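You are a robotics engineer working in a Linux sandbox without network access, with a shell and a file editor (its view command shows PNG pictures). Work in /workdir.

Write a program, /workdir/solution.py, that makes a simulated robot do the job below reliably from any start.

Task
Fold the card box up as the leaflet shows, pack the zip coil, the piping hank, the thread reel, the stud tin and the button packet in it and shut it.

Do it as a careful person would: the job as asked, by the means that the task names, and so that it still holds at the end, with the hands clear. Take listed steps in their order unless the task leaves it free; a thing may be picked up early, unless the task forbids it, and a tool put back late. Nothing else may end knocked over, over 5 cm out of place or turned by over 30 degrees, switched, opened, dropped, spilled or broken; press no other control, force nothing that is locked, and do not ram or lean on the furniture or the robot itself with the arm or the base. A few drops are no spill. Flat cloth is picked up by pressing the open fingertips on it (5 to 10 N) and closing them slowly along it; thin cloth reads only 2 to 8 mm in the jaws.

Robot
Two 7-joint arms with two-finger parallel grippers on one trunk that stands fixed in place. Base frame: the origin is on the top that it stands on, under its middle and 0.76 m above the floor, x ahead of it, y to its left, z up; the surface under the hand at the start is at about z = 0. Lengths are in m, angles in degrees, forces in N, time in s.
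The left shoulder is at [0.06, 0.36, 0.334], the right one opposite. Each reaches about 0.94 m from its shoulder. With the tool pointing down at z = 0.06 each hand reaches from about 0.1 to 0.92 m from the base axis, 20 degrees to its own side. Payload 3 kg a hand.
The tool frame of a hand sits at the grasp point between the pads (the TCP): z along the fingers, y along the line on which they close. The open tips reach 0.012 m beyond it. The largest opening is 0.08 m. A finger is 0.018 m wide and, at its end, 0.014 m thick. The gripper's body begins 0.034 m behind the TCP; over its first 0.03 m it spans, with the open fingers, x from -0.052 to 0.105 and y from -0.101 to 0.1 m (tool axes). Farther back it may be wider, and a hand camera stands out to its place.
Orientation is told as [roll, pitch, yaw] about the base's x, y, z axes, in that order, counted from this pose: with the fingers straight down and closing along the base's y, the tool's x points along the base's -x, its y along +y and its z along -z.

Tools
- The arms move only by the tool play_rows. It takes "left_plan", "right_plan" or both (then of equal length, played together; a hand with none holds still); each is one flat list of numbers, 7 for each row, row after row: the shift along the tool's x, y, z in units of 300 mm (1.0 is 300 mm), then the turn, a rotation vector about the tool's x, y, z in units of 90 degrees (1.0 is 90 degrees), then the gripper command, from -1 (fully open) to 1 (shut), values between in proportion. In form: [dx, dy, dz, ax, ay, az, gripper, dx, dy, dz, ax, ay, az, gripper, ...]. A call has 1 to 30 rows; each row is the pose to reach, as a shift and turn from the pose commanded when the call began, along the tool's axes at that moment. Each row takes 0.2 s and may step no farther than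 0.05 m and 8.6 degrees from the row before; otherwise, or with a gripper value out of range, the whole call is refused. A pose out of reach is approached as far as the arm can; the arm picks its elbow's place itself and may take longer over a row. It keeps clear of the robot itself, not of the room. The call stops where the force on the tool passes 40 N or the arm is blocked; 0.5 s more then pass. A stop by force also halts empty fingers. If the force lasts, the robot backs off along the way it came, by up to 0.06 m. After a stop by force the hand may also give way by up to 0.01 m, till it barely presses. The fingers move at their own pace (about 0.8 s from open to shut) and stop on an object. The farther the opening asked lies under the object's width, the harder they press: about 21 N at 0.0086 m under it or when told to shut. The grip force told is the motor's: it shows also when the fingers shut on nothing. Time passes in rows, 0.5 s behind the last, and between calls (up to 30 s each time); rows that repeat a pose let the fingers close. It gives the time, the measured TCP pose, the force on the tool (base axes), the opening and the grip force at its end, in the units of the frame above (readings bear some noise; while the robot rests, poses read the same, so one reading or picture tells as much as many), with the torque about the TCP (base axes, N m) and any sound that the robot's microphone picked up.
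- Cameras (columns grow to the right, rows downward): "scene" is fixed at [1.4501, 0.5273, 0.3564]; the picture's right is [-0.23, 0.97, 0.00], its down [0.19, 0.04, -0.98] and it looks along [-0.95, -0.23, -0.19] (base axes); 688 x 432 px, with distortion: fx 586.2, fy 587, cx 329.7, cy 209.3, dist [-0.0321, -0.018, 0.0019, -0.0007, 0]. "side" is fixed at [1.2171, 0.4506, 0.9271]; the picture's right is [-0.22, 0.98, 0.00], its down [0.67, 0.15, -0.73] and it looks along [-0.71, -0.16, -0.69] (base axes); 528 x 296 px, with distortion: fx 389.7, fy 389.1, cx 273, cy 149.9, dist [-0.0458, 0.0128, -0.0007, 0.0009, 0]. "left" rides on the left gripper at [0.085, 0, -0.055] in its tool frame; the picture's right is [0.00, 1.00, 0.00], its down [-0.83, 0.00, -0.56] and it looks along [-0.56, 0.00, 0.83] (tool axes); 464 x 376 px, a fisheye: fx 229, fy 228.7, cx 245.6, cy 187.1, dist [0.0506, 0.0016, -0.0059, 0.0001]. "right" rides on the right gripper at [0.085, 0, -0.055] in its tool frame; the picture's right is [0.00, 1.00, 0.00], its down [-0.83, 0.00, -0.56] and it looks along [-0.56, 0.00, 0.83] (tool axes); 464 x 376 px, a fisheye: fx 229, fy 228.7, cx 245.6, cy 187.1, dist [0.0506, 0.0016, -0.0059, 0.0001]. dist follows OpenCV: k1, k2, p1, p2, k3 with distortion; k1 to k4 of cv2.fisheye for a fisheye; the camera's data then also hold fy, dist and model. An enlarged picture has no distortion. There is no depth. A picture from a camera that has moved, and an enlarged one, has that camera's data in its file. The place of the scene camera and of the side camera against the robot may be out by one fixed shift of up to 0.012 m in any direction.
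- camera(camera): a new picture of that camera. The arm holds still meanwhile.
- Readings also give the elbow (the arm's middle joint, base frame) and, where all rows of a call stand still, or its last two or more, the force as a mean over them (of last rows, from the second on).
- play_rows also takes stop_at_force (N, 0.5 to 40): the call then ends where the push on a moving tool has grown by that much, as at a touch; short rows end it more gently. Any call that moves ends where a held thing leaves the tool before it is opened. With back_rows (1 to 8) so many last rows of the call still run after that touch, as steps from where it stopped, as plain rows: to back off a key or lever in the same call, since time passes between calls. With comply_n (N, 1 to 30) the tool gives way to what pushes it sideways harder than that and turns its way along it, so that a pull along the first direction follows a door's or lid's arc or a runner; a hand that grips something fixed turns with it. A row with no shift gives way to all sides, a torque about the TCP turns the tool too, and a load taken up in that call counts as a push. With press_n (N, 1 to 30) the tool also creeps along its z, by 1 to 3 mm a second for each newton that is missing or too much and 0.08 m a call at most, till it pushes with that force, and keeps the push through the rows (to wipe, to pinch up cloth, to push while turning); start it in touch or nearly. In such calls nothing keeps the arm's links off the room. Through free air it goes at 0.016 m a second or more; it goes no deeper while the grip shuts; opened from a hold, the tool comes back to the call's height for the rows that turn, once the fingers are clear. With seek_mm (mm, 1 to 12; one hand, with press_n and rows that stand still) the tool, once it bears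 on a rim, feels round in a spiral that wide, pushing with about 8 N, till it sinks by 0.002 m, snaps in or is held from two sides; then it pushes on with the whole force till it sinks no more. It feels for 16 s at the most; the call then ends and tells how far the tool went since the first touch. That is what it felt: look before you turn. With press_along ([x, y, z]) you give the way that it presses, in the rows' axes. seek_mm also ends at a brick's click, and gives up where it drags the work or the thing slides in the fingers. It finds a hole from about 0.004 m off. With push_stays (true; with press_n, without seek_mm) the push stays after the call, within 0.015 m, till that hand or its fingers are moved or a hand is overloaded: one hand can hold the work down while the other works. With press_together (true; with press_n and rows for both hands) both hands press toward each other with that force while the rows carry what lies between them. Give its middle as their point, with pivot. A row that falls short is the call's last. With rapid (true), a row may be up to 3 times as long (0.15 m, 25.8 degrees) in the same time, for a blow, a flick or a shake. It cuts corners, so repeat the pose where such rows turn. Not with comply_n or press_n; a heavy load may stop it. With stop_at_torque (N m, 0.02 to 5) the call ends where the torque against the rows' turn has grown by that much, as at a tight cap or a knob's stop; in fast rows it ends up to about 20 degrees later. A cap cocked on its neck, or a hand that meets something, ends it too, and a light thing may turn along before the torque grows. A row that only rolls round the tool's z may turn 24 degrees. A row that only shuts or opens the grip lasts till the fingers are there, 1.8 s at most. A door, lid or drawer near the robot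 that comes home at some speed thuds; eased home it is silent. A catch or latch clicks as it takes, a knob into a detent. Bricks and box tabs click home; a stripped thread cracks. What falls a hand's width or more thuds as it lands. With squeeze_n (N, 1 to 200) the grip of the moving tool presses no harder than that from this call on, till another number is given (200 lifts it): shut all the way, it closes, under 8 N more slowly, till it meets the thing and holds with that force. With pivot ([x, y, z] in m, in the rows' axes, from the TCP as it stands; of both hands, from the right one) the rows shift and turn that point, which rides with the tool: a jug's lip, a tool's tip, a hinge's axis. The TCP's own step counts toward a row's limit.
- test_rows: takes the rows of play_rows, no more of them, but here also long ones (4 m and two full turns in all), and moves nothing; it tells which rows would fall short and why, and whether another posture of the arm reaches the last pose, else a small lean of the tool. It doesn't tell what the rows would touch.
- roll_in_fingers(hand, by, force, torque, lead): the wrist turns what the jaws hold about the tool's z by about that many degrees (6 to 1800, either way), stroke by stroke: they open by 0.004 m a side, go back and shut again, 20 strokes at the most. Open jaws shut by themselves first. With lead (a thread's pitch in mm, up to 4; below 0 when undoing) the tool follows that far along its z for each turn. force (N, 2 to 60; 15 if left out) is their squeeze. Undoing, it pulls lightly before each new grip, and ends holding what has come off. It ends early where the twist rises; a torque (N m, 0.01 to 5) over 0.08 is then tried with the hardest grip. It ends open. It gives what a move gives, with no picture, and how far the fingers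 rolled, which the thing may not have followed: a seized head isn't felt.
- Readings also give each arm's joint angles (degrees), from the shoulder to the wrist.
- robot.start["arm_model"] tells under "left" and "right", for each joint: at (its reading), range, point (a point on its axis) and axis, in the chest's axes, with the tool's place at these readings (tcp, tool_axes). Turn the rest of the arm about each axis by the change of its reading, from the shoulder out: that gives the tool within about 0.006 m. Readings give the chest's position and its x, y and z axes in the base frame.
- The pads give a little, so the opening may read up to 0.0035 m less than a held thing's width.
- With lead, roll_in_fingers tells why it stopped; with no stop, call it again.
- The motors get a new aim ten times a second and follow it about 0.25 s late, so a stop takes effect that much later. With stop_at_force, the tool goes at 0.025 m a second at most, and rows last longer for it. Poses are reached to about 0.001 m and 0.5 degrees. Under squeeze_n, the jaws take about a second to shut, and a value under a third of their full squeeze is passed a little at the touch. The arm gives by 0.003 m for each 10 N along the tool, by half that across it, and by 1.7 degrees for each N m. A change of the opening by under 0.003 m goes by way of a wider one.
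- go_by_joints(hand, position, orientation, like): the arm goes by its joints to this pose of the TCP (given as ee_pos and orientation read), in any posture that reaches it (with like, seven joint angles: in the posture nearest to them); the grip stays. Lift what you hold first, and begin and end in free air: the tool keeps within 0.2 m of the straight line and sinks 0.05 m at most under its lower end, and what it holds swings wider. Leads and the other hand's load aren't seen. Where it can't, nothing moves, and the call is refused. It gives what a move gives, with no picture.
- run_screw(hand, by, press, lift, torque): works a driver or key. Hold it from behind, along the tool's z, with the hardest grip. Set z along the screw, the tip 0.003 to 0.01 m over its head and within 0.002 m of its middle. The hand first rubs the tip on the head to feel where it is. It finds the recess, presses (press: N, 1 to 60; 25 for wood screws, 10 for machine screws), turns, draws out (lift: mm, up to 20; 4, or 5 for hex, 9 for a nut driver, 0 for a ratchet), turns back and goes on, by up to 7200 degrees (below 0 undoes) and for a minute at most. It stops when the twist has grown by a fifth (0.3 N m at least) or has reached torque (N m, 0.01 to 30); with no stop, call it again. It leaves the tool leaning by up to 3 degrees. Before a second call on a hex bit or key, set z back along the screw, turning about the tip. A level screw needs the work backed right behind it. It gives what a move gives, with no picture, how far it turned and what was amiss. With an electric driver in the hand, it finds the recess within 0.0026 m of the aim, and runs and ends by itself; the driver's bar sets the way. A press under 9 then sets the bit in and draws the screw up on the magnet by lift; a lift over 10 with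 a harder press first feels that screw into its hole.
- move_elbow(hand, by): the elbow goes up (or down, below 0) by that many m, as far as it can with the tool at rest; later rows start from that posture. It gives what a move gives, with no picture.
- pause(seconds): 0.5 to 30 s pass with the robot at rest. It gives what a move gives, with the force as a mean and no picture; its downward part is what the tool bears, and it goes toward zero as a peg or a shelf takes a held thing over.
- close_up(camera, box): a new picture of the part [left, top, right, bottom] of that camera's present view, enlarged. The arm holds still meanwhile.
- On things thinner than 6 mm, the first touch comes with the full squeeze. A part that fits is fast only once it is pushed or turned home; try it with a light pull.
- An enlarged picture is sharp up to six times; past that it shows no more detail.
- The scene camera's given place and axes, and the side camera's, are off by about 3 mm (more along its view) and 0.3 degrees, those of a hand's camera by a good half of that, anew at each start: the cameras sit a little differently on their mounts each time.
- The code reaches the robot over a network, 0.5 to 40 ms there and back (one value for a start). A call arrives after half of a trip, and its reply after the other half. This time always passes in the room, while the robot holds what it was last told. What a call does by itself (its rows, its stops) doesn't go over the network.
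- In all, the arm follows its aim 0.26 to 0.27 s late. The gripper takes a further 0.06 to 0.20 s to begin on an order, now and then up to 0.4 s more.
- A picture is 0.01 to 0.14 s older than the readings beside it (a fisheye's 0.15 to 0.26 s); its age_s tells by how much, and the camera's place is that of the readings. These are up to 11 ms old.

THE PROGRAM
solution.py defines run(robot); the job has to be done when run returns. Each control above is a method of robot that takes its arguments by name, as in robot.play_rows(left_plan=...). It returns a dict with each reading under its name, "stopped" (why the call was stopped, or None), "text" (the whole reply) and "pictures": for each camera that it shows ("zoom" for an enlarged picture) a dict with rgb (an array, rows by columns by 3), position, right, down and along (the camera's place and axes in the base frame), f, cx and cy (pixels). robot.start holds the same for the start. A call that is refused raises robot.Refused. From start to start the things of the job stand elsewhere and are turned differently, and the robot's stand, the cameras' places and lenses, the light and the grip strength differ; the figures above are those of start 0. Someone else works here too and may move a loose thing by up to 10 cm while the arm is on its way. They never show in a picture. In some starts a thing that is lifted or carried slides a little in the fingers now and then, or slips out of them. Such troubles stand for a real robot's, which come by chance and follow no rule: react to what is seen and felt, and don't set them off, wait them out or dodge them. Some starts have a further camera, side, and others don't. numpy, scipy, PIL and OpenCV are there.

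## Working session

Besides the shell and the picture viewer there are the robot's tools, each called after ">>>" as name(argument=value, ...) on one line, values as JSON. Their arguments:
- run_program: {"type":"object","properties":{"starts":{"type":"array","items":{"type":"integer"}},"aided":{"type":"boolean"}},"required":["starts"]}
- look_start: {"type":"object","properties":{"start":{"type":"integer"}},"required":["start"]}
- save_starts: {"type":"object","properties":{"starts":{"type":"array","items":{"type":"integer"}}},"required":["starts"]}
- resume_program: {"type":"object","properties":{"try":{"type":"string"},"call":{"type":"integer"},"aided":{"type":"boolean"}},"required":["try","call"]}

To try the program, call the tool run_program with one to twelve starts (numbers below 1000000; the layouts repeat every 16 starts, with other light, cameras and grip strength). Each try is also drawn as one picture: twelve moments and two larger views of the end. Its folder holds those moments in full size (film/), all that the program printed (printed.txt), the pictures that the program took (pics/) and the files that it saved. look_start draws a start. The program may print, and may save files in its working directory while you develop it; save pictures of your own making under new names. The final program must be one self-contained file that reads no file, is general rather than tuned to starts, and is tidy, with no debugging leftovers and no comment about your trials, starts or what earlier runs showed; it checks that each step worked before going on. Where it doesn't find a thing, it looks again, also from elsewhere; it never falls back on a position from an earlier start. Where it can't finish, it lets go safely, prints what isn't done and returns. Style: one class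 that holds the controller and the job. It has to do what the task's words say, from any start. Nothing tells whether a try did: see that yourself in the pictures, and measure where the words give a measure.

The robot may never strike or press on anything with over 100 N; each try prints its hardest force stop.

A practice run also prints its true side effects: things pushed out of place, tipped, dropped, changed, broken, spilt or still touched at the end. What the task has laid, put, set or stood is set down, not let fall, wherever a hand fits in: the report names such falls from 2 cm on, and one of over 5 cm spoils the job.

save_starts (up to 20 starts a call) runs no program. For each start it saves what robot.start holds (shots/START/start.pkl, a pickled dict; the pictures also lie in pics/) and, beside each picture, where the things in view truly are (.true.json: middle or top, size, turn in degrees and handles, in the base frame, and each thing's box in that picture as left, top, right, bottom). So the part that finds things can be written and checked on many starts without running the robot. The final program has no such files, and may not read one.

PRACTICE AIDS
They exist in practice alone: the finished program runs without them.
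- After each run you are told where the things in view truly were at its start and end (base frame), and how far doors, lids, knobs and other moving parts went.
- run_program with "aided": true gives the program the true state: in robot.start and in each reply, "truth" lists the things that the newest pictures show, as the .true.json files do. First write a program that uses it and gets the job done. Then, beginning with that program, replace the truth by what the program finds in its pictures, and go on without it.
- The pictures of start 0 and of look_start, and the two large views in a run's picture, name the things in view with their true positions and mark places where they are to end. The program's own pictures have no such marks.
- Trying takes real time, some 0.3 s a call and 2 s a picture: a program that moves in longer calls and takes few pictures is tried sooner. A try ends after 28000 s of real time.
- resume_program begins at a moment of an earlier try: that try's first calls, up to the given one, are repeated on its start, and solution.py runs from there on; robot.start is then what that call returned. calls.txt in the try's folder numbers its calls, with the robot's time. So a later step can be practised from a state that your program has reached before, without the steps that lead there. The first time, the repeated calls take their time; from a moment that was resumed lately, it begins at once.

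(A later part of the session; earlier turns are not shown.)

```bash
cd /workdir && ls src && wc -l src/*.py aid.py e*.py && cat src/6_job.py
```

```text
1_arm.py
2_card.py
4_motion.py
6_job.py
9_run.py
  227 src/1_arm.py
  396 src/2_card.py
  500 src/4_motion.py
  253 src/6_job.py
    2 src/9_run.py
   83 aid.py
   36 e.py
   11 e_main.py
   17 e_roll.py
 1525 total
    # ----------------------------------------------------------------------------------------------------- folding

    def stop_at(self, point, rotation):
        return dict(zip(("point", "rotation"), self.on_table(point, rotation)))

    def hold_down(self, plan, newtons):
        """Sets the hand that holds the card, and so begins a fold."""
        hand, (spot, facing) = OTHER[plan["hand"]], plan["hold"]["poses"][1]
        point, rotation = self.on_table(spot, facing)
        self.busy += [hand, plan["hand"]]
        if plan["hold"].get("pinch"):
            self.move(hand, dict(point=above(point), rotation=rotation, opening=0.03), point + Z * 0.003, step=0.02, squeeze_n=200)
            self.take(hand)
        else:
            inside = self.on_table(spot * [1, 0.76, 1])[0]
            self.move(hand, dict(point=above(point), rotation=rotation, opening=0), inside + Z * 0.04, inside + Z * 0.01,
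                      dict(point=point + Z * 0.005, step=0.01), dict(point=point + Z * 0.002, step=0.004),
                      dict(point=point - Z * newtons / 8000, step=0.0012), squeeze_n=200)
        if not self.push(hand, -Z, newtons, 0.0008):
            raise InterruptedError("nothing under the hand that holds")

    def poke(self, hand, point, rotation, out, newtons):
        """Sets the fingers against a flap's edge with a force; gives how far the aim then lies from `point`."""
        start = point + out * 0.005
        self.move(hand, dict(point=np.r_[start[:2], self.aim[hand][0][2]], rotation=rotation, opening=0), start + Z * 0.008,
                  dict(point=point + out * 0.004, step=0.003), squeeze_n=200)
        self.move(hand, self.aim[hand][0] + Z * (point - self.pose(hand)[0])[2] - out * 0.005, step=0.0008)
        self.push(hand, -out, newtons, 0.0005)
        return self.aim[hand][0] - point

    def flap_stops(self, plan, name, angles):
        return [self.stop_at(*flap_pose(self.angles, name, plan["work"]["style"], angle)) for angle in angles]

    def crack_flap(self, plan, name):
        """Lifts a flat flap by friction on its edge, far enough for it to keep a gap that a finger can get under."""
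        hand, out = plan["hand"], place_frame(self.place)[0] @ crease(name, self.angles)[2]
        newtons, top, bow = (14, 28, 0.007) if name == "front wall" else (12.5, 31, 0.002)
        stops = self.flap_stops(plan, name, np.linspace(self.angles[name], top, 13))
        offset = self.poke(hand, stops[0]["point"], stops[0]["rotation"], out, newtons)
        self.move(hand, *[stop["point"] + offset - out * bow * k * k for stop, k in zip(stops, np.linspace(0, 1, 13))][1:])
        print('   crack', (self.force(hand) @ out).round(1))
        self.move(hand, self.aim[hand][0] + out * 0.032, step=0.008)
        self.measure([name], [hand, "zoom"])

    def straighten(self, name):
        """Takes a wall and the panels beyond it for one straight flap with the same outer edge."""
        if name in CHAINS:
            shares = {"wall top": 0.52, "inner wall": 0.46} if name == "front wall" else {"lid": 0.76}
            self.angles.update(flap_state(self.angles, name, self.angles[name] + sum(k * self.angles[n] for n, k in shares.items())))

    def lift_lid(self):
        """Breaks the back wall's crease by lifting the lid by one of its wings."""
        plan = self.stage(lambda: lift_job(self.angles), [lambda: flap_job({**self.angles, "back wall": 15}, "back wall")])
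        hand = plan["hand"]
        self.hold_down(plan, 22)
        angles = np.r_[np.linspace(self.angles["back wall"], LIFT, 21), np.linspace(LIFT, 18, 9)]
        stops = [self.stop_at(*lift_pose(self.angles, plan["work"]["wing"], plan["work"]["style"], angle)) for angle in angles]
        self.move(hand, dict(stops[0], point=above(stops[0]["point"]), opening=0.04), stops[0], step=0.025, squeeze_n=200)
        if self.take(hand, squeeze=12) > 0.001:
            self.move(hand, *stops[1:21])
            self.angles["back wall"] = 17
            self.peak(plan)
            self.move(hand, *stops[21:])

    def fold_flap(self, name, ahead):
        """Breaks a flat flap's crease with a small lift, then gets behind its edge and folds it over."""
        if name == "back wall" and self.angles[name] < 8:
            return self.lift_lid()
        goal = OVERFOLD[name]
        plan = self.stage(lambda: flap_job(self.angles, name), ahead)
        hand, out = plan["hand"], place_frame(self.place)[0] @ crease(name, self.angles)[2]
        self.hold_down(plan, 16 if name == "back wall" else 27)
        for _ in range(4):
            self.straighten(name)
            if edge_height(name, self.angles[name]) > 0.002:
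                break
            self.crack_flap(plan, name)
        else:
            return
        start = self.angles[name]
        angles = np.r_[np.arange(start, 64, 3.5), np.arange(max(64, start), goal, 6), goal]
        stops = self.flap_stops(plan, name, angles)
        offset = self.poke(hand, stops[0]["point"], stops[0]["rotation"], out, (4.5 if name in CHAINS else 6) * (start < 25))
        for stop, a in zip(stops, angles):
            stop["point"] += offset * np.interp(a, [64, 90], [1, 0]) - out * np.interp(a - start, [0, 20, 35, 60], [0, 0.0015, 0.0015, 0])
        self.move(hand, *[stop for stop, a in zip(stops[1:], angles[1:]) if a < 134], step=0.012)
        self.angles.update(SPRUNG[name])
        if goal > 134:
            self.move(hand, *[stop for stop, a in zip(stops, angles) if a >= 134], step=0.0013)
        self.peak(plan)
        height = self.pose(hand)[0][2]
        back = [stop for stop, a in zip(stops, angles) if a > 55 and (a < 134 or stop["point"][2] > height)][::-2]
        self.move(hand, *back, back[-1]["point"] + out * (0.3 * reach_of(name) if name in CHAINS else 0.008), step=0.01)

    def fold_ear(self, name, ahead):
        """Pinches an ear, turns it well past its place and back."""
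        plan = self.stage(lambda: ear_job(self.angles, name), ahead)
        hand, style, goal = plan["hand"], plan["work"]["style"], OVERFOLD[name]
        self.hold_down(plan, 12)
        if name in EARS[:2] or self.angles[name] < 55:
            angles = np.r_[np.linspace((self.angles[name], 85), (goal, 85), 22), np.linspace((goal, 85), (84, 87), 10), [(82, 92)]]
            stops = [self.stop_at(*ear_pose(self.angles, name, style, *pair)) for pair in angles]
            self.move(hand, dict(stops[0], point=above(stops[0]["point"]), opening=0.06), stops[0], step=0.025, squeeze_n=200)
            if self.take(hand) < 0.001:
                return
            self.move(hand, *stops[1:23])
            self.angles.update(SPRUNG[name])
            self.move(hand, *stops[23:])
            self.release(hand)
        if name in EARS[2:]:
            self.crimp_ear(hand, name, style)

    def crimp_ear(self, hand, name, style):
        """Squeezes a back ear flat against its side. An ear that stayed over the back wall would keep that from rising."""
        behind, ahead, shut = (self.stop_at(*crimp_pose(name, style, *spot)) for spot in ((-0.045, 0.015), (0.031, 0.015), (0.034, 0)))
        self.move(hand, above(self.aim[hand][0], 0.085), dict(behind, point=above(behind["point"], 0.085), opening=0.05),
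                  dict(behind, step=0.025), dict(ahead, step=0.008), squeeze_n=200)
        self.move(hand, dict(point=(ahead["point"] + shut["point"]) / 2, opening=0.03, step=0.004), dict(shut, opening=0.012, step=0.004))
        print('   crimp', self.take(hand, 4, 12))
        del self.gripping[hand]
        self.move(hand, dict(opening=0.03), dict(ahead, opening=0.05, step=0.006), dict(behind, step=0.012), squeeze_n=200)

    def upright_side(self, name):
        """Pinches a side so that it stands upright. While it leans outwards its ear sticks up and blocks the inner wall."""
        plan = self.plan_alone([option([self.on_table(*g["pose"])], g["merit"], grip=g)
                                for g in grip_options(self.angles) if g["panel"] == name], 0.04)
        if plan and self.take_postures(plan["postures"]) and self.confirm_place():
            self.drag(plan["hand"], plan["work"]["grip"], [])
            self.let_go()
            self.measure(SIDES)

    def roll_front(self, ahead):
        """Rolls the inner wall over the ears, squeezes the double wall and presses its tabs into their slots."""
        self.stage(lambda: roll_job(self.angles), ahead, arms=False)
        for side in SIDES:
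            if self.angles[side] < 88:
                self.upright_side(side)
        plan = self.stage(lambda: roll_job(self.angles))
        hand, holder = plan["hand"], OTHER[plan["hand"]]

        def stop(x, z, width, tilt=0):
            step = 0.012 if x > 90 else 0.005 if z > 70 else 0.003
            return dict(self.stop_at(*jaw_pose(plan["work"]["poses"][0][1], plan["work"]["along"], x, z, width, tilt)),
                        opening=width / 1000, step=step)

        self.hold_down(plan, 18)
        first, *path = [stop(*spot) for spot in roll_path(self.angles)]
        self.move(hand, dict(first, point=above(first["point"]), step=0.04), dict(first, step=0.025), squeeze_n=200)
        self.angles.update({"front wall": 50, "wall top": 50, "inner wall": 40})
        self.move(hand, *path[:-2])
        self.push(holder, -Z, 8, 0.002, ease=True)
        self.move(hand, *path[-2:])
        self.move(holder, self.pose(holder)[0] + Z * 0.006, step=0.003)
        self.move(hand, *[dict(stop(*spot), step=0.0015) for spot in CLOSING_PATH])
        width = self.take(hand)
        self.gripping[hand], self.heard = 0.08, ""
        self.peak(plan)
        if width < 0.015:
            self.move(hand, dict(stop(83.5, 22, 0), step=0.002))
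            self.grip(hand, 0, 3, squeeze_n=12)
            self.move(hand, dict(stop(83.5, 9, 0), step=0.001))
            self.push(hand, -Z, 26, 0.001)
            if "click" in self.heard:
                self.angles.update(SPRUNG["inner wall"])
                self.gripping[hand] = 0.03

    # ---------------------------------------------------------------------------------------- packing and shutting

    def pick_options(self, name):
        """Ways to take a thing from the tray whose fingers keep clear of the other things."""
        (centre, yaw), options = self.goods[name], []
        point = np.r_[centre, 0.004 + GRIP_HEIGHT]
        for start in (yaw, yaw + 180) if GOODS[name][1] else range(0, 360, 15):
            rotation = turn(Z, start) @ DOWN
            fingers = point + finger_points(GOODS[name][0] + 0.02) @ rotation.T
            room = min([norm(fingers[:, :2] - c).min() - np.hypot(GOODS[n][0], GOODS[n][1] or 0) / 2
                        for n, (c, _) in self.goods.items() if n != name] + [0.01])
            options.append(option([(point, rotation)], room))
        return options

    def plan_pick(self, name, place=None):
        tray, self.tray = self.tray, (*self.tray[:3], self.tray[3] * [1, 1, 0])
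        plan, self.tray = self.plan_alone(self.pick_options(name), 0.08, ("left",), place), tray
        return plan

    def carry_job(self, name):
        return dict(pack_job(self.angles, name, [n for n in GOODS if n not in self.goods]), needs=functools.partial(self.plan_pick, name))

    def pack(self, name):
        hand, width, packed = "left", GOODS[name][0], [n for n in GOODS if n not in self.goods]
        self.stage(lambda: self.carry_job(name), [functools.partial(self.carry_job, n) for n in self.goods if n != name], False)
        plan = self.plan_pick(name)
        if plan is None or not self.take_postures(plan["postures"]):
            return
        stops = [self.stop_at(*pose) for pose in plan["work"]["poses"]]
        if not self.confirm_thing(name):
            return
        self.busy.append(hand)
        self.move(hand, dict(stops[0], opening=width + 0.02), dict(stops[1], step=0.02), squeeze_n=200)
        print('   grip', self.take(hand, squeeze=14), self.force(hand))
        self.move(hand, stops[0], step=0.025)
        plan = self.plan_job(pack_job(self.angles, name, packed), self.place)
        if plan is None or not self.take_postures(plan["postures"]):
            return
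        stops = [self.stop_at(*pose) for pose in plan["work"]["poses"]]
        self.look('carry ' + name, ('left',))
        print('   tilt', plan["work"]["merit"] / -0.0008, 'carried', self.readings[f"{hand}_grip_width"], self.force(hand))
        self.move(hand, stops[0], stops[1]["point"] + Z * 0.01, dict(stops[1], step=0.004), step=0.02)
        print('   set', self.readings[f"{hand}_grip_width"], self.force(hand))
        del self.goods[name]

    def pack_all(self):
        """Packs the middle of the box first, then what lies nearest to the left arm, whose hand leans over the rest."""
        while self.goods:
            name = min(self.goods, key=lambda n: (n != "thread reel") * norm(self.on_table(np.r_[GOODS[n][3], 0])[0] - FOOT["left"]))
            self.insist(f"pack the {name}", lambda: self.pack(name), [], lambda: name not in self.goods)

    def shut_lid(self):
        plan = self.stage(lambda: shut_job(self.angles))
        hand, rotation = plan["hand"], self.on_table(*plan["work"]["poses"][0])[1]
        path = [self.on_table(point + plan["work"]["offset"])[0] for point in shut_path(self.angles)]
        self.busy.append(hand)
        self.move(hand, dict(point=path[0], rotation=rotation, opening=0.08), path[1], step=0.02, squeeze_n=200)
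        for point in path[2:-4]:
            self.move(hand, point, step=0.01)
            self.peak(plan)
        for point in [path[-4], (path[-4] + path[-3]) / 2] + path[-3:]:
            self.move(hand, point, step=0.004)
            self.peak(plan)
        self.push(hand, -Z, 10, 0.001)
        self.peak(plan)

    # ----------------------------------------------------------------------------------------------------- the job

    def insist(self, task, work, panels, done, tries=4):
        """Works at a step, lets go and looks, until the step is seen to be done."""
        for _ in range(tries):
            if done():
                return
            print(task)
            with contextlib.suppress(InterruptedError):
                work()
            self.let_go()
            self.measure(panels)
        if not done():
            raise RuntimeError(f"it didn't manage to {task}")

    def fold(self, name, following=None):
        """Folds a panel; the place for it is chosen with an eye to the fold that follows."""
        ahead = [lambda: fold_job({**self.angles, **SPRUNG[name]}, following)] if following else []
        work = self.roll_front if name == "inner wall" else functools.partial(self.fold_ear if "ear" in name else self.fold_flap, name)
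        self.insist(f"fold the {name}", lambda: work(ahead), list(SPRUNG[name]), lambda: self.angles[name] > LEAST[name])
```

```bash
cd /workdir && cat src/2_card.py
```

```text
# -------------------------------------------------------------------------------------------------------------- card

def rectangle(x0, x1, y0, y1):
    return [(x0, y0), (x1, y0), (x1, y1), (x0, y1)]


def blank():
    """The panels of the flat blank, in mm: parent, a point of the crease, the way out from it, outline."""
    panels = {"floor": (None, (0, 0), (1, 0), rectangle(-86.5, 86.5, -101.5, 101.5)),
              "front wall": ("floor", (86.5, 0), (1, 0), rectangle(86.5, 139.5, -103, 103)),
              "wall top": ("front wall", (139.5, 0), (1, 0), rectangle(139.5, 146.5, -99, 99)),
              "inner wall": ("wall top", (146.5, 0), (1, 0), rectangle(146.5, 197.5, -98, 98)),
              "back wall": ("floor", (-86.5, 0), (-1, 0), rectangle(-139.5, -86.5, -103, 103)),
              "lid": ("back wall", (-139.5, 0), (-1, 0), rectangle(-304, -139.5, -96, 96)),
              "tuck": ("lid", (-304, 0), (-1, 0), [(-304, -93), (-304, 93), (-353, 82), (-353, -82)])}
    for side, s in (("left", -1), ("right", 1)):
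        panels[f"{side} side"] = ("floor", (0, 101.5 * s), (0, s), rectangle(-83.5, 83.5, 101.5 * s, 154.5 * s))
        panels[f"{side} wing"] = ("lid", (-238, 96 * s), (0, s),
                                  [(-146, 96 * s), (-299, 96 * s), (-281, 143.5 * s), (-195, 143.5 * s)])
        for end, e in (("front", 1), ("back", -1)):
            outline = [(83.5, 104.5), (143, 104.5), (143, 143), (124, 153), (83.5, 153)]
            panels[f"{side} {end} ear"] = (f"{side} side", (83.5 * e, 128.7 * s), (e, 0), [(x * e, y * s) for x, y in outline])
    return {name: (parent, np.r_[point, 1.5] / 1000, np.r_[way, 0.0], np.array(outline) / 1000)
            for name, (parent, point, way, outline) in panels.items()}


PANELS = blank()
SIDES = ("left side", "right side")
CARD = 0.003
WALL = 0.053
BOUNDS = {name: (np.r_[outline.min(0), 0], np.r_[outline.max(0), CARD]) for name, (*_, outline) in PANELS.items()}
# A wall that is raised by the edge of a panel farther out: the second crease and that panel.
CHAINS = {"front wall": ("wall top", "inner wall"), "back wall": ("lid", "lid")}
SLOT_X, SLOT_SPAN = 0.0808, 0.074
LIFT = 52
# The folds in their order: how far the hand takes each, how the card then comes to rest, and the least that will do.
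EARS = ("left front ear", "right front ear", "left back ear", "right back ear")
FOLDS = ([(name, 176, {name: 88}, 72) for name in SIDES] + [(name, 150, {name: 76}, 60) for name in EARS[:2]]
         + [(name, 125, {name: 90}, 83) for name in EARS[2:]]
         + [("front wall", 115, {"front wall": 44, "wall top": 13, "inner wall": 0}, 30),
            ("inner wall", 180, dict.fromkeys(("front wall", "wall top", "inner wall", *SIDES, *EARS[:2]), 90), 80),
            ("tuck", 182, {"tuck": 90}, 70), ("left wing", 182, {"left wing": 90}, 85), ("right wing", 182, {"right wing": 90}, 85),
            ("back wall", 125, {"back wall": 44, "lid": 14}, 30)])
OVERFOLD, SPRUNG, LEAST = ({fold[0]: fold[i] for fold in FOLDS} for i in (1, 2, 3))


def panel_frames(angles):
    """Rotation and shift of every panel in the box's frame."""
    frames = {}
    for name, (parent, point, way, _) in PANELS.items():
        if parent is None:
            frames[name] = np.eye(3), np.zeros(3)
        else:
            fold, (rotation, shift) = turn((way[1], -way[0], 0), angles.get(name, 0)), frames[parent]
            frames[name] = rotation @ fold, shift + rotation @ (point - fold @ point)
    return frames


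def raised_blocks(angles):
    return {name: (rotation, shift, *BOUNDS[name]) for name, (rotation, shift) in panel_frames(angles).items()
            if rotation[2, 2] < 0.995}


def crease(name, angles):
    """A point of a panel's crease, the crease's axis, and the way out and the normal that the panel has unfolded."""
    parent, point, way, _ = PANELS[name]
    rotation, shift = panel_frames(angles)[parent]
    return shift + rotation @ point, rotation @ cross(way, Z), rotation @ way, rotation @ Z


def reach_of(name):
    """How far the edge by which a panel is raised lies from its crease."""
    _, point, way, _ = PANELS[name]
    return ((PANELS[CHAINS.get(name, (name,))[-1]][3] - point[:2]) @ way[:2]).max()


def card_rim(angles):
    """Points along the edges of all panels."""
    points = []
    for name, (rotation, shift) in panel_frames(angles).items():
        outline = np.c_[PANELS[name][3], np.full(len(PANELS[name][3]), CARD / 2)]
        for a, b in zip(outline, np.roll(outline, -1, 0)):
            points.append(shift + np.linspace(a, b, int(norm(b - a) / 0.035) + 1, endpoint=False) @ rotation.T)
    return np.vstack(points)


def hand_room(points, rotation, width, blocks, touched=()):
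    """Clearance of the hand from the table and from raised panels; the fingers may meet those in `touched`."""
    cloud = np.vstack([BODY, finger_points(width)]) @ rotation.T
    body = np.arange(len(cloud)) < len(BODY)
    room = points[..., 2] + cloud[body, 2].min() - 0.004
    for name, (frame, shift, low, high) in blocks.items():
        top = shift[2] + np.maximum(frame[2] * low, frame[2] * high).sum()
        near = (cloud[:, 2] + points[..., 2].min() < top + 0.012) & (body | (name not in touched))
        if near.any():
            room = np.minimum(room, block_distance(points[..., None, :] + cloud[near], (frame, shift, low, high)).min(-1))
    return room


def first_touch(cloud, way, name, angles):
    """How far the points go along a way till they meet a panel (NaN if they pass it)."""
    (rotation, shift), (low, high) = panel_frames(angles)[name], BOUNDS[name]
    local, way = (cloud - shift) @ rotation, way @ rotation
    way = np.where(np.abs(way) < 1e-9, 1e-9, way)
    a, b = (low - local) / way, (high - local) / way
    enter, leave = np.minimum(a, b).max(1), np.maximum(a, b).min(1)
    return enter[enter <= leave].min() if (enter <= leave).any() else np.nan


# ------------------------------------------------------------------------------------------------ how folds are made

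def option(poses, merit, **details):
    """One way for a hand to do a step: it comes down on the first of the poses, passes through the others and rises."""
    first, last = ([(above(point), rotation)] for point, rotation in (poses[0], poses[-1]))
    return dict(poses=first + poses + last * (len(poses) > 1), merit=merit, **details)


def bundle(options, width=0.0):
    return dict(options=options, width=width, merit=np.array([o["merit"] for o in options]),
                points=np.array([[p for p, _ in o["poses"]] for o in options]),
                rotations=np.array([[r for _, r in o["poses"]] for o in options]))


def hold_options(spots, states, yaws=range(0, 360, 45)):
    """Shut fingers pressing the card on the table at one of the spots (x, y, merit), clear of the card in all states.

    A side that stands loose may be leaned outwards a little.
    """
    blocks = [raised_blocks({**state, **{side: 70 for side in SIDES if 70 < state[side] == states[0][side] and states[0]["front wall"] < 80}})
              for state in states]
    options = []
    for rotation, lean in leanings(yaws, (-35, -20, 0, 20, 35), (0, -14, 14) if "tuck" in blocks[0] else (0,)):
        points = np.array([(x, y, CARD) for x, y, _ in spots]) - lowest_point(SHUT_FINGERS @ rotation.T)
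        rooms = np.min([hand_room(points, rotation, 0, b) for b in blocks], 0)
        options += [option([(point, rotation)], spot[2] + min(room, 0.01) - 0.0002 * lean)
                    for point, room, spot in zip(points, rooms, spots) if room > 0.004]
    return bundle(options)


def clamp_options(states, spots):
    """Jaws that pinch a side wall at one of the spots (x, y, merit) and lean out of the way of the lid."""
    options, blocks = [], [raised_blocks(state) for state in states]
    for (x, y, merit), flip, lean in itertools.product(spots, (1, -1), (0, 15, 30, 42, 54)):
        pose = np.array([x, y, 0.043]), turn(Y, lean) @ pointing_down(flip * Y)
        room = min(hand_room(*pose, 0.01, b, (SIDES[y > 0],)) for b in blocks)
        if room > 0.003:
            options.append(option([pose], merit + min(room, 0.01), pinch=True))
    return bundle(options, 0.03)


def flap_state(angles, name, angle):
    if name in CHAINS:
        return {**angles, CHAINS[name][1]: 0, name: min(angle, 90), CHAINS[name][0]: max(angle - 90, 0)}
    return {**angles, name: angle}


def edge_height(name, angle):
    a = np.radians(angle)
    return CARD / 2 + reach_of(name) * np.sin(a) - CARD / 2 * np.cos(a)


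def flap_pose(angles, name, style, angle):
    """The pose of the shut hand when it has pushed a flap up by its edge, and then over, to that angle."""
    point, axis, out, _ = crease(name, angles)
    lean = style["lean"] * np.interp(angle, [45, 110], [0.5 * (name == "back wall"), 1])
    rotation, along = turn(axis, -lean) @ style["upright"], style["along"]
    cloud = SHUT_FINGERS @ rotation.T
    sole = cloud[SHUT_FINGERS[:, 2] > TIP - 0.0001]
    lead = lowest_point(sole[sole @ out < (sole @ out).min() + 0.001])
    foot, length, a = (point + axis * along) * [1, 1, 0], reach_of(name), np.radians(angle)
    state, panel = flap_state(angles, name, angle), CHAINS.get(name, (name,))[-1]
    if name in CHAINS and angle > 90:
        radial, normal = Z * np.sin(a) + out * np.cos(a), out * np.sin(a) - Z * np.cos(a)
        return foot + Z * (WALL + CARD / 2) + radial * (length - WALL - 0.014) + normal * 0.002 - lead, rotation
    deepest = 0.016 if name in CHAINS else 0.009
    bite = np.interp(angle, [33, 55], [min(edge_height(name, angles[name]) - 0.0005, deepest), deepest])
    height = min(edge_height(name, min(angle, 90)) - bite, length - 0.0125)
    lever = length - np.interp(angle, [135, 165], [0.011, 0.011 if name in SIDES else 0.018])
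    pressed = CARD / 2 + lever * np.sin(a)
    if angle > 90:
        height = min(height, pressed)
    if angle <= 120:
        start = foot + out * (length + 0.05) + Z * height - lead
        return start - out * first_touch(start + cloud - Z * 0.0005, -out, panel, state), rotation
    start = foot + out * lever * np.cos(a) * min(1, height / pressed) + Z * 0.1 - lead
    return start - Z * first_touch(start + cloud, -Z, panel, state), rotation


def flap_job(angles, name):
    """Raising a flat flap: one pair of bundles for each point of its edge, the holder in line with it."""
    (point, axis, out, _), goal = crease(name, angles), OVERFOLD[name]
    alongs, backs, asides = {"side": ((-0.055, 0, 0.055), (0.1, 0.135, 0.168), (0,)),
                             "wall": ((-0.055, 0, 0.055), (0.125, 0.145, 0.16), (-0.02, 0, 0.02)),
                             "tuck": ((-0.05, 0, 0.05), (0.125, 0.145), (-0.035, 0, 0.035)),
                             "wing": ((0,), (0.1, 0.13, 0.16), (-0.015, 0, 0.015))}[name.split()[-1]]
    keys = (20, 40, 57, 74, 90, (90 + goal) / 2) if name == "back wall" else (45, 90, (90 + goal) / 2)[:2 + (name in CHAINS)]
    keys = [angles[name]] + [key for key in keys if key > angles[name] + 5] + [goal]
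    states = [flap_state(angles, name, key) for key in keys]
    blocks = [raised_blocks(state) for state in states]
    touched = [other for other in PANELS if name in (other, PANELS[other][0])] + list(CHAINS.get(name, ())) + ["tuck"]
    rotations = [(turn(out, lean) @ pointing_down(flip * axis), -0.0002 * abs(lean))
                 for flip in (1, -1) for lean in (-15, -8, 0, 8, 15)]
    if name not in CHAINS:
        rotations += [(turn(out, lean) @ pointing_down(flip * out), -0.0002 * abs(lean) - 0.008)
                      for flip in (1, -1) for lean in (-40, -30, -15, 0, 15, 30, 40)]
    pairs = []
    for along in alongs:
        options = []
        for (upright, merit), lean in itertools.product(rotations, (0, 15, 32) if name in CHAINS else (0,) if name in SIDES else (0, 15)):
            style = dict(upright=upright, along=along, lean=lean)
            poses = [flap_pose(angles, name, style, key) for key in keys]
            poses[0] = poses[0][0] + out * 0.006, poses[0][1]
            if np.isfinite([p for p, _ in poses]).all():
                room = min(hand_room(*pose, 0, b, touched) for pose, b in zip(poses, blocks))
                if room > 0.002:
                    options.append(option(poses + poses[-3:-2], merit + min(room, 0.01), style=style))
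        held = [(*(point + axis * (along + aside) - out * back)[:2], -0.2 * abs(aside) - 0.05 * back) for back in backs for aside in asides]
        clamped = [(x, y, -0.05 * abs(axis[1] * along - y)) for x in (0.02, 0.045) for y in (-0.1015, 0.1015)]
        hold = clamp_options(states, clamped) if name == "back wall" else hold_options(held, states)
        pairs.append((bundle(options), hold))
    return dict(pairs=pairs, states=states + [flap_state(angles, name, angle) for angle in (20, 70) if angle > angles[name]],
                yaws=(50, 999) if PANELS[name][0] == "lid" else (-999, 999))


def ear_state(angles, name, angle, side_angle=85):
    return {**angles, name: angle, PANELS[name][0]: side_angle}


def ear_pose(angles, name, style, angle, side_angle=85):
    """The pose of the hand that pinches an ear by its top edge and so also holds its side nearly upright."""
    side, point, way, _ = PANELS[name]
    (rotation, shift), up = panel_frames(ear_state(angles, name, angle, side_angle))[name], PANELS[side][2]
    axes = np.stack([cross(style["flip"] * Z, -up), style["flip"] * Z, -up], 1) @ turn(Y, style["lean"])
    return shift + rotation @ (point + 0.044 * way + 0.017 * up), rotation @ axes


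def crimp_pose(name, style, ahead, inward):
    """The pose of jaws that straddle a side wall, so far ahead of a back ear's crease and so far inside the wall."""
    side, point, *_ = PANELS[name]
    return np.array([point[0] + ahead, 0, 0.042]) + PANELS[side][2] * (0.1015 - inward), ear_pose({}, name, style, 0, 90)[1]


def ear_job(angles, name):
    keys = np.linspace(min(angles[name], 80), OVERFOLD[name], 5)
    states = [ear_state(angles, name, key) for key in keys]
    blocks = [raised_blocks(state) for state in states]
    options = []
    for flip, lean in itertools.product((1, -1), (-14, 0, 14)):
        style = dict(flip=flip, lean=lean)
        poses = [ear_pose(angles, name, style, key) for key in keys]
        if name in EARS[2:]:
            poses += [poses[2], crimp_pose(name, style, -0.04, 0.015), crimp_pose(name, style, 0.033, 0)]
        if min(hand_room(*pose, CARD, b, (name, PANELS[name][0])) for pose, b in zip(poses, blocks + blocks[2:])) > 0.002:
            options.append(option(poses + poses[-2 if name in EARS[2:] else -3:][:1], -0.0005 * abs(lean), style=style))
    hinge = crease(name, angles)[0][:2]
    flat = [x for x, panel in ((-0.22, "lid"), (-0.17, "lid"), (-0.115, "back wall"), (-0.05, "floor"), (0, "floor"), (0.05, "floor"),
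                               (0.115, "front wall"), (0.17, "inner wall")) if panel not in blocks[0]]
    spots = [(x, y, 0) for x in flat for y in (-0.07, 0, 0.07) if 0.16 < norm(hinge - (x, y)) < 0.32]
    return dict(pairs=[(bundle(options, 0.05), hold_options(spots, states[::4], range(0, 360, 60)))], states=states[::2])


def jaw_pose(upright, along, x, z, width, tilt=0):
    """The pose of a hand across the front wall whose pad nearer the lid has its lower edge at (x, z); lengths in mm."""
    lean = turn(Y, -tilt)
    return (np.array([x, along, z]) + lean[:, 0] * width / 2) / 1000 + lean[:, 2] * TIP, lean @ upright


def squeeze_pose(upright, along, width, tilt):
    """The pose of jaws that hold the double wall; tilting them draws the inner wall upwards."""
    a = np.radians(tilt)
    return jaw_pose(upright, along, 88 + 18 * max(np.sin(a), 0) - width * np.cos(a), 19 + 0.1 * tilt, width, tilt)


def roll_path(angles):
    """The way (x, z, opening) of the jaw that raises the front wall and takes the inner wall over the ears and down.

    It first presses close to the creases, so that the wall top's gives way before the inner wall's does.
    """
    over = [(76, 57, 64), (74, 55, 64), (54, 56, 64), (52, 45, 56), (52, 42, 39), (54, 30, 37), (58, 21, 33)]
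    wall, top, inner = (angles[name] for name in ("front wall", "wall top", "inner wall"))
    if wall > 80 and top + inner > 135:
        return [(50, 66, 56), (50, 45, 50)] + over[-2:]
    walls, bends = np.radians(np.linspace(wall, 90, 6)), np.radians([0, top, top + inner])
    if top + inner < 35:
        x, z = 86.5 + np.cos(walls[:, None] + bends) @ (53, 7, 51) + 14.5, np.sin(walls[:, None] + bends) @ (53, 7, 51) - 17
        rise = [(x[0] + 12, z[0], 64), *zip(x, z, [64] * 6), (94, 78, 64), (87, 74, 64), (81, 68, 64)]
    else:
        a = np.c_[walls, walls + np.radians(min(top + 0.7 * inner, 95))]
        x, z = 86.5 + np.cos(a) @ (53, 20) + 14.5, 1.5 + np.sin(a) @ (53, 20) + 1.5
        rise = [(x[0] + 12, z[0] + 10, 64), *zip(x, z, [64] * 6)][:-1]
    return rise + over


def roll_job(angles):
    path, options = roll_path(angles), []
    for flip, along in itertools.product((1, -1), (-20, 0, 20)):
        upright = pointing_down(flip * X)
        poses = [jaw_pose(upright, along, *path[i]) for i in (0, len(path) // 3, -4)]
        poses += [squeeze_pose(upright, along, 15, 22), jaw_pose(upright, along, 83.5, 10, 0)]
        options.append(option(poses, -abs(along) * 0.0001, along=along))
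    state = flap_state(angles, "front wall", 180)
    spots = [(x, y, 0.05 * x - 0.1 * abs(y)) for x in (-0.23, -0.17, -0.115) for y in (-0.06, 0, 0.06)]
    return dict(pairs=[(bundle(options, 0.064), hold_options(spots, [state]))], states=[state], pressed=0.09)


def lift_pose(angles, wing, style, angle):
    """The pose of the hand that lifts the lid by a wing, which may turn in its jaws."""
    rotation, shift = panel_frames({**flap_state(angles, "back wall", angle), wing: 90})[wing]
    lean = np.interp(angle, [0, LIFT], style["leans"])
    return shift + rotation @ (PANELS[wing][1] + 0.042 * PANELS[wing][2] + 0.015 * X), turn(Y, lean) @ pointing_down(style["flip"] * Y)


def lift_job(angles):
    """Breaking the back wall's crease; the holder stands on the side of the wing that is lifted."""
    keys = (angles["back wall"], LIFT / 2, LIFT)
    states = [flap_state(angles, "back wall", key) for key in keys]
    pairs = []
    for wing, y in (("left wing", -0.1015), ("right wing", 0.1015)):
        options = []
        for flip, leans in itertools.product((1, -1), itertools.product((-35, -15, 0), (8, 20))):
            style = dict(flip=flip, leans=leans)
            poses = [lift_pose(angles, wing, style, key) for key in keys]
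            if min(hand_room(*pose, CARD, raised_blocks(state), (wing,)) for pose, state in zip(poses, states)) > 0.002:
                options.append(option(poses, 0.0001 * (leans[1] - leans[0]), style=style, wing=wing))
        pairs.append((bundle(options, 0.04), clamp_options(states, [(x, y, -0.1 * x) for x in (-0.04, -0.015, 0.01)])))
    return dict(pairs=pairs, states=states)


def fold_job(angles, name):
    if name == "back wall" and angles[name] < 8:
        return lift_job(angles)
    return roll_job(angles) if name == "inner wall" else (ear_job if name in EARS else flap_job)(angles, name)


def shut_path(angles):
    """The way of the open hand that shuts the lid: the rear finger pushes it, the front one steers the tuck in."""
    corner = 1000 * crease("tuck", angles)[0][[0, 2]]
    arc = [(-93 + r * np.cos(a), 55.5 + r * np.sin(a)) for r, a in zip((140, 138, 132, 122, 105), np.radians([95, 80, 65, 50, 37]))]
    stops = [corner + (-18, 40), corner + (-18, -14)] + [p for p in arc if p[0] > corner[0]] + [(-9.5, 98), (-9.5, 76), (4, 66), (4, 58)]
    return [jaw_pose(DOWN, 0, x, z, 80)[0] for x, z in stops]


def shut_job(angles):
    path, options = shut_path(angles), []
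    for flip, lean, along in itertools.product((1, -1), (-8, 0, 12, 22), (-0.04, 0, 0.04)):
        rotation = turn(X, flip * lean) @ pointing_down(flip * X)
        offset = Y * along - lowest_point(SHUT_FINGERS @ rotation.T) - Z * TIP
        options.append(dict(poses=[(path[i] + offset, rotation) for i in (0, 1, 3, -4, -1)], offset=offset,
                            merit=-0.0005 * abs(lean) - 0.1 * abs(along)))
    return dict(pairs=[(bundle(options, 0.08), None)], states=[angles] + [{**angles, "back wall": 85, "lid": b} for b in (15, 50)])


# What is packed, in order: its width between the jaws, its other side (None if it is round), its height, its spot in the box.
GOODS = {"thread reel": (0.038, None, 0.028, (-0.001, 0.012)),
         "piping hank": (0.052, 0.066, 0.024, (-0.037, -0.043)),
         "button packet": (0.055, 0.040, 0.024, (-0.048, 0.041)),
         "zip coil": (0.050, None, 0.026, (0.041, -0.043)),
         "stud tin": (0.050, None, 0.022, (0.041, 0.043))}
GRIP_HEIGHT = 0.024


def pack_job(angles, name, packed):
    """Setting a thing down in the box. Only the left hand reaches all of the tray; near its own foot it has to lean."""
    width, length, height, spot = GOODS[name]
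    options, blocks = [], raised_blocks(angles)
    for other in packed:
        half = np.array([GOODS[other][1] or GOODS[other][0], GOODS[other][0], 0]) / 2
        blocks[other] = np.eye(3), np.r_[GOODS[other][3], CARD], -half, half + Z * GOODS[other][2]
    foot = np.array([(x * (length or 0.8 * width) / 2, y * width / 2, -GRIP_HEIGHT) for x in (1, -1) for y in (1, -1)])
    for flip, pitch, roll in itertools.product((1, -1), (0, -14, 14), (0, -10, 10, -19, 19)):
        tilt = turn(X, roll) @ turn(Y, pitch)
        rotation, point = tilt @ pointing_down(flip * Y), np.r_[spot, CARD] - tilt[2] @ foot[(foot @ tilt[2]).argmin()] * Z
        point[:2] += tilt[:2, 2] * (GRIP_HEIGHT - height / 2)
        rooms = [hand_room(point + Z * rise, rotation, width + 0.009, blocks, packed) for rise in (0, 0.003, 0.045, 0.09)]
        if min(rooms[1:]) > 0.002:
            options.append(option([(point + Z * 0.003 * (rooms[0] < 0.002), rotation)], -0.0008 * np.hypot(pitch, roll)))
    return dict(pairs=[(bundle(options, 0.06), None)], states=[angles], hands=("left",), yaws=(-115, 115))


def grip_options(angles):
    """Grips by which the box can be slid: across the two slots while it is flat, then on a wall."""
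    grips = []
    if max(angles["left side"], angles["right side"]) < 55:
        for rotation, lean in leanings((0, 180), (-42, -33, 33, 42)):
            point = np.array([SLOT_X, 0, CARD]) - lowest_point(finger_points(0.079, 0.003) @ rotation.T)
            grips.append(dict(pose=(point, rotation), merit=0, panel="floor", width=0.079))
    for name in (side for side in SIDES if angles[side] >= 55):
        point, axis, out, _ = crease(name, angles)
        inwards = turn(axis, 0 if angles["inner wall"] > 80 else 2.5)
        for along, flip, lean in itertools.product((-0.04, 0, 0.04), (1, -1), (-30, -15, 0, 15, 30)):
            grips.append(dict(pose=(point + inwards @ Z * 0.042 + axis * along, inwards @ turn(out, lean) @ pointing_down(flip * out)),
                              merit=-0.0002 * abs(lean), panel=name, width=0.044))
    blocks = raised_blocks(angles)
    return [g for g in grips if hand_room(*g["pose"], g["width"], blocks, (g["panel"],)) > 0.002]
```

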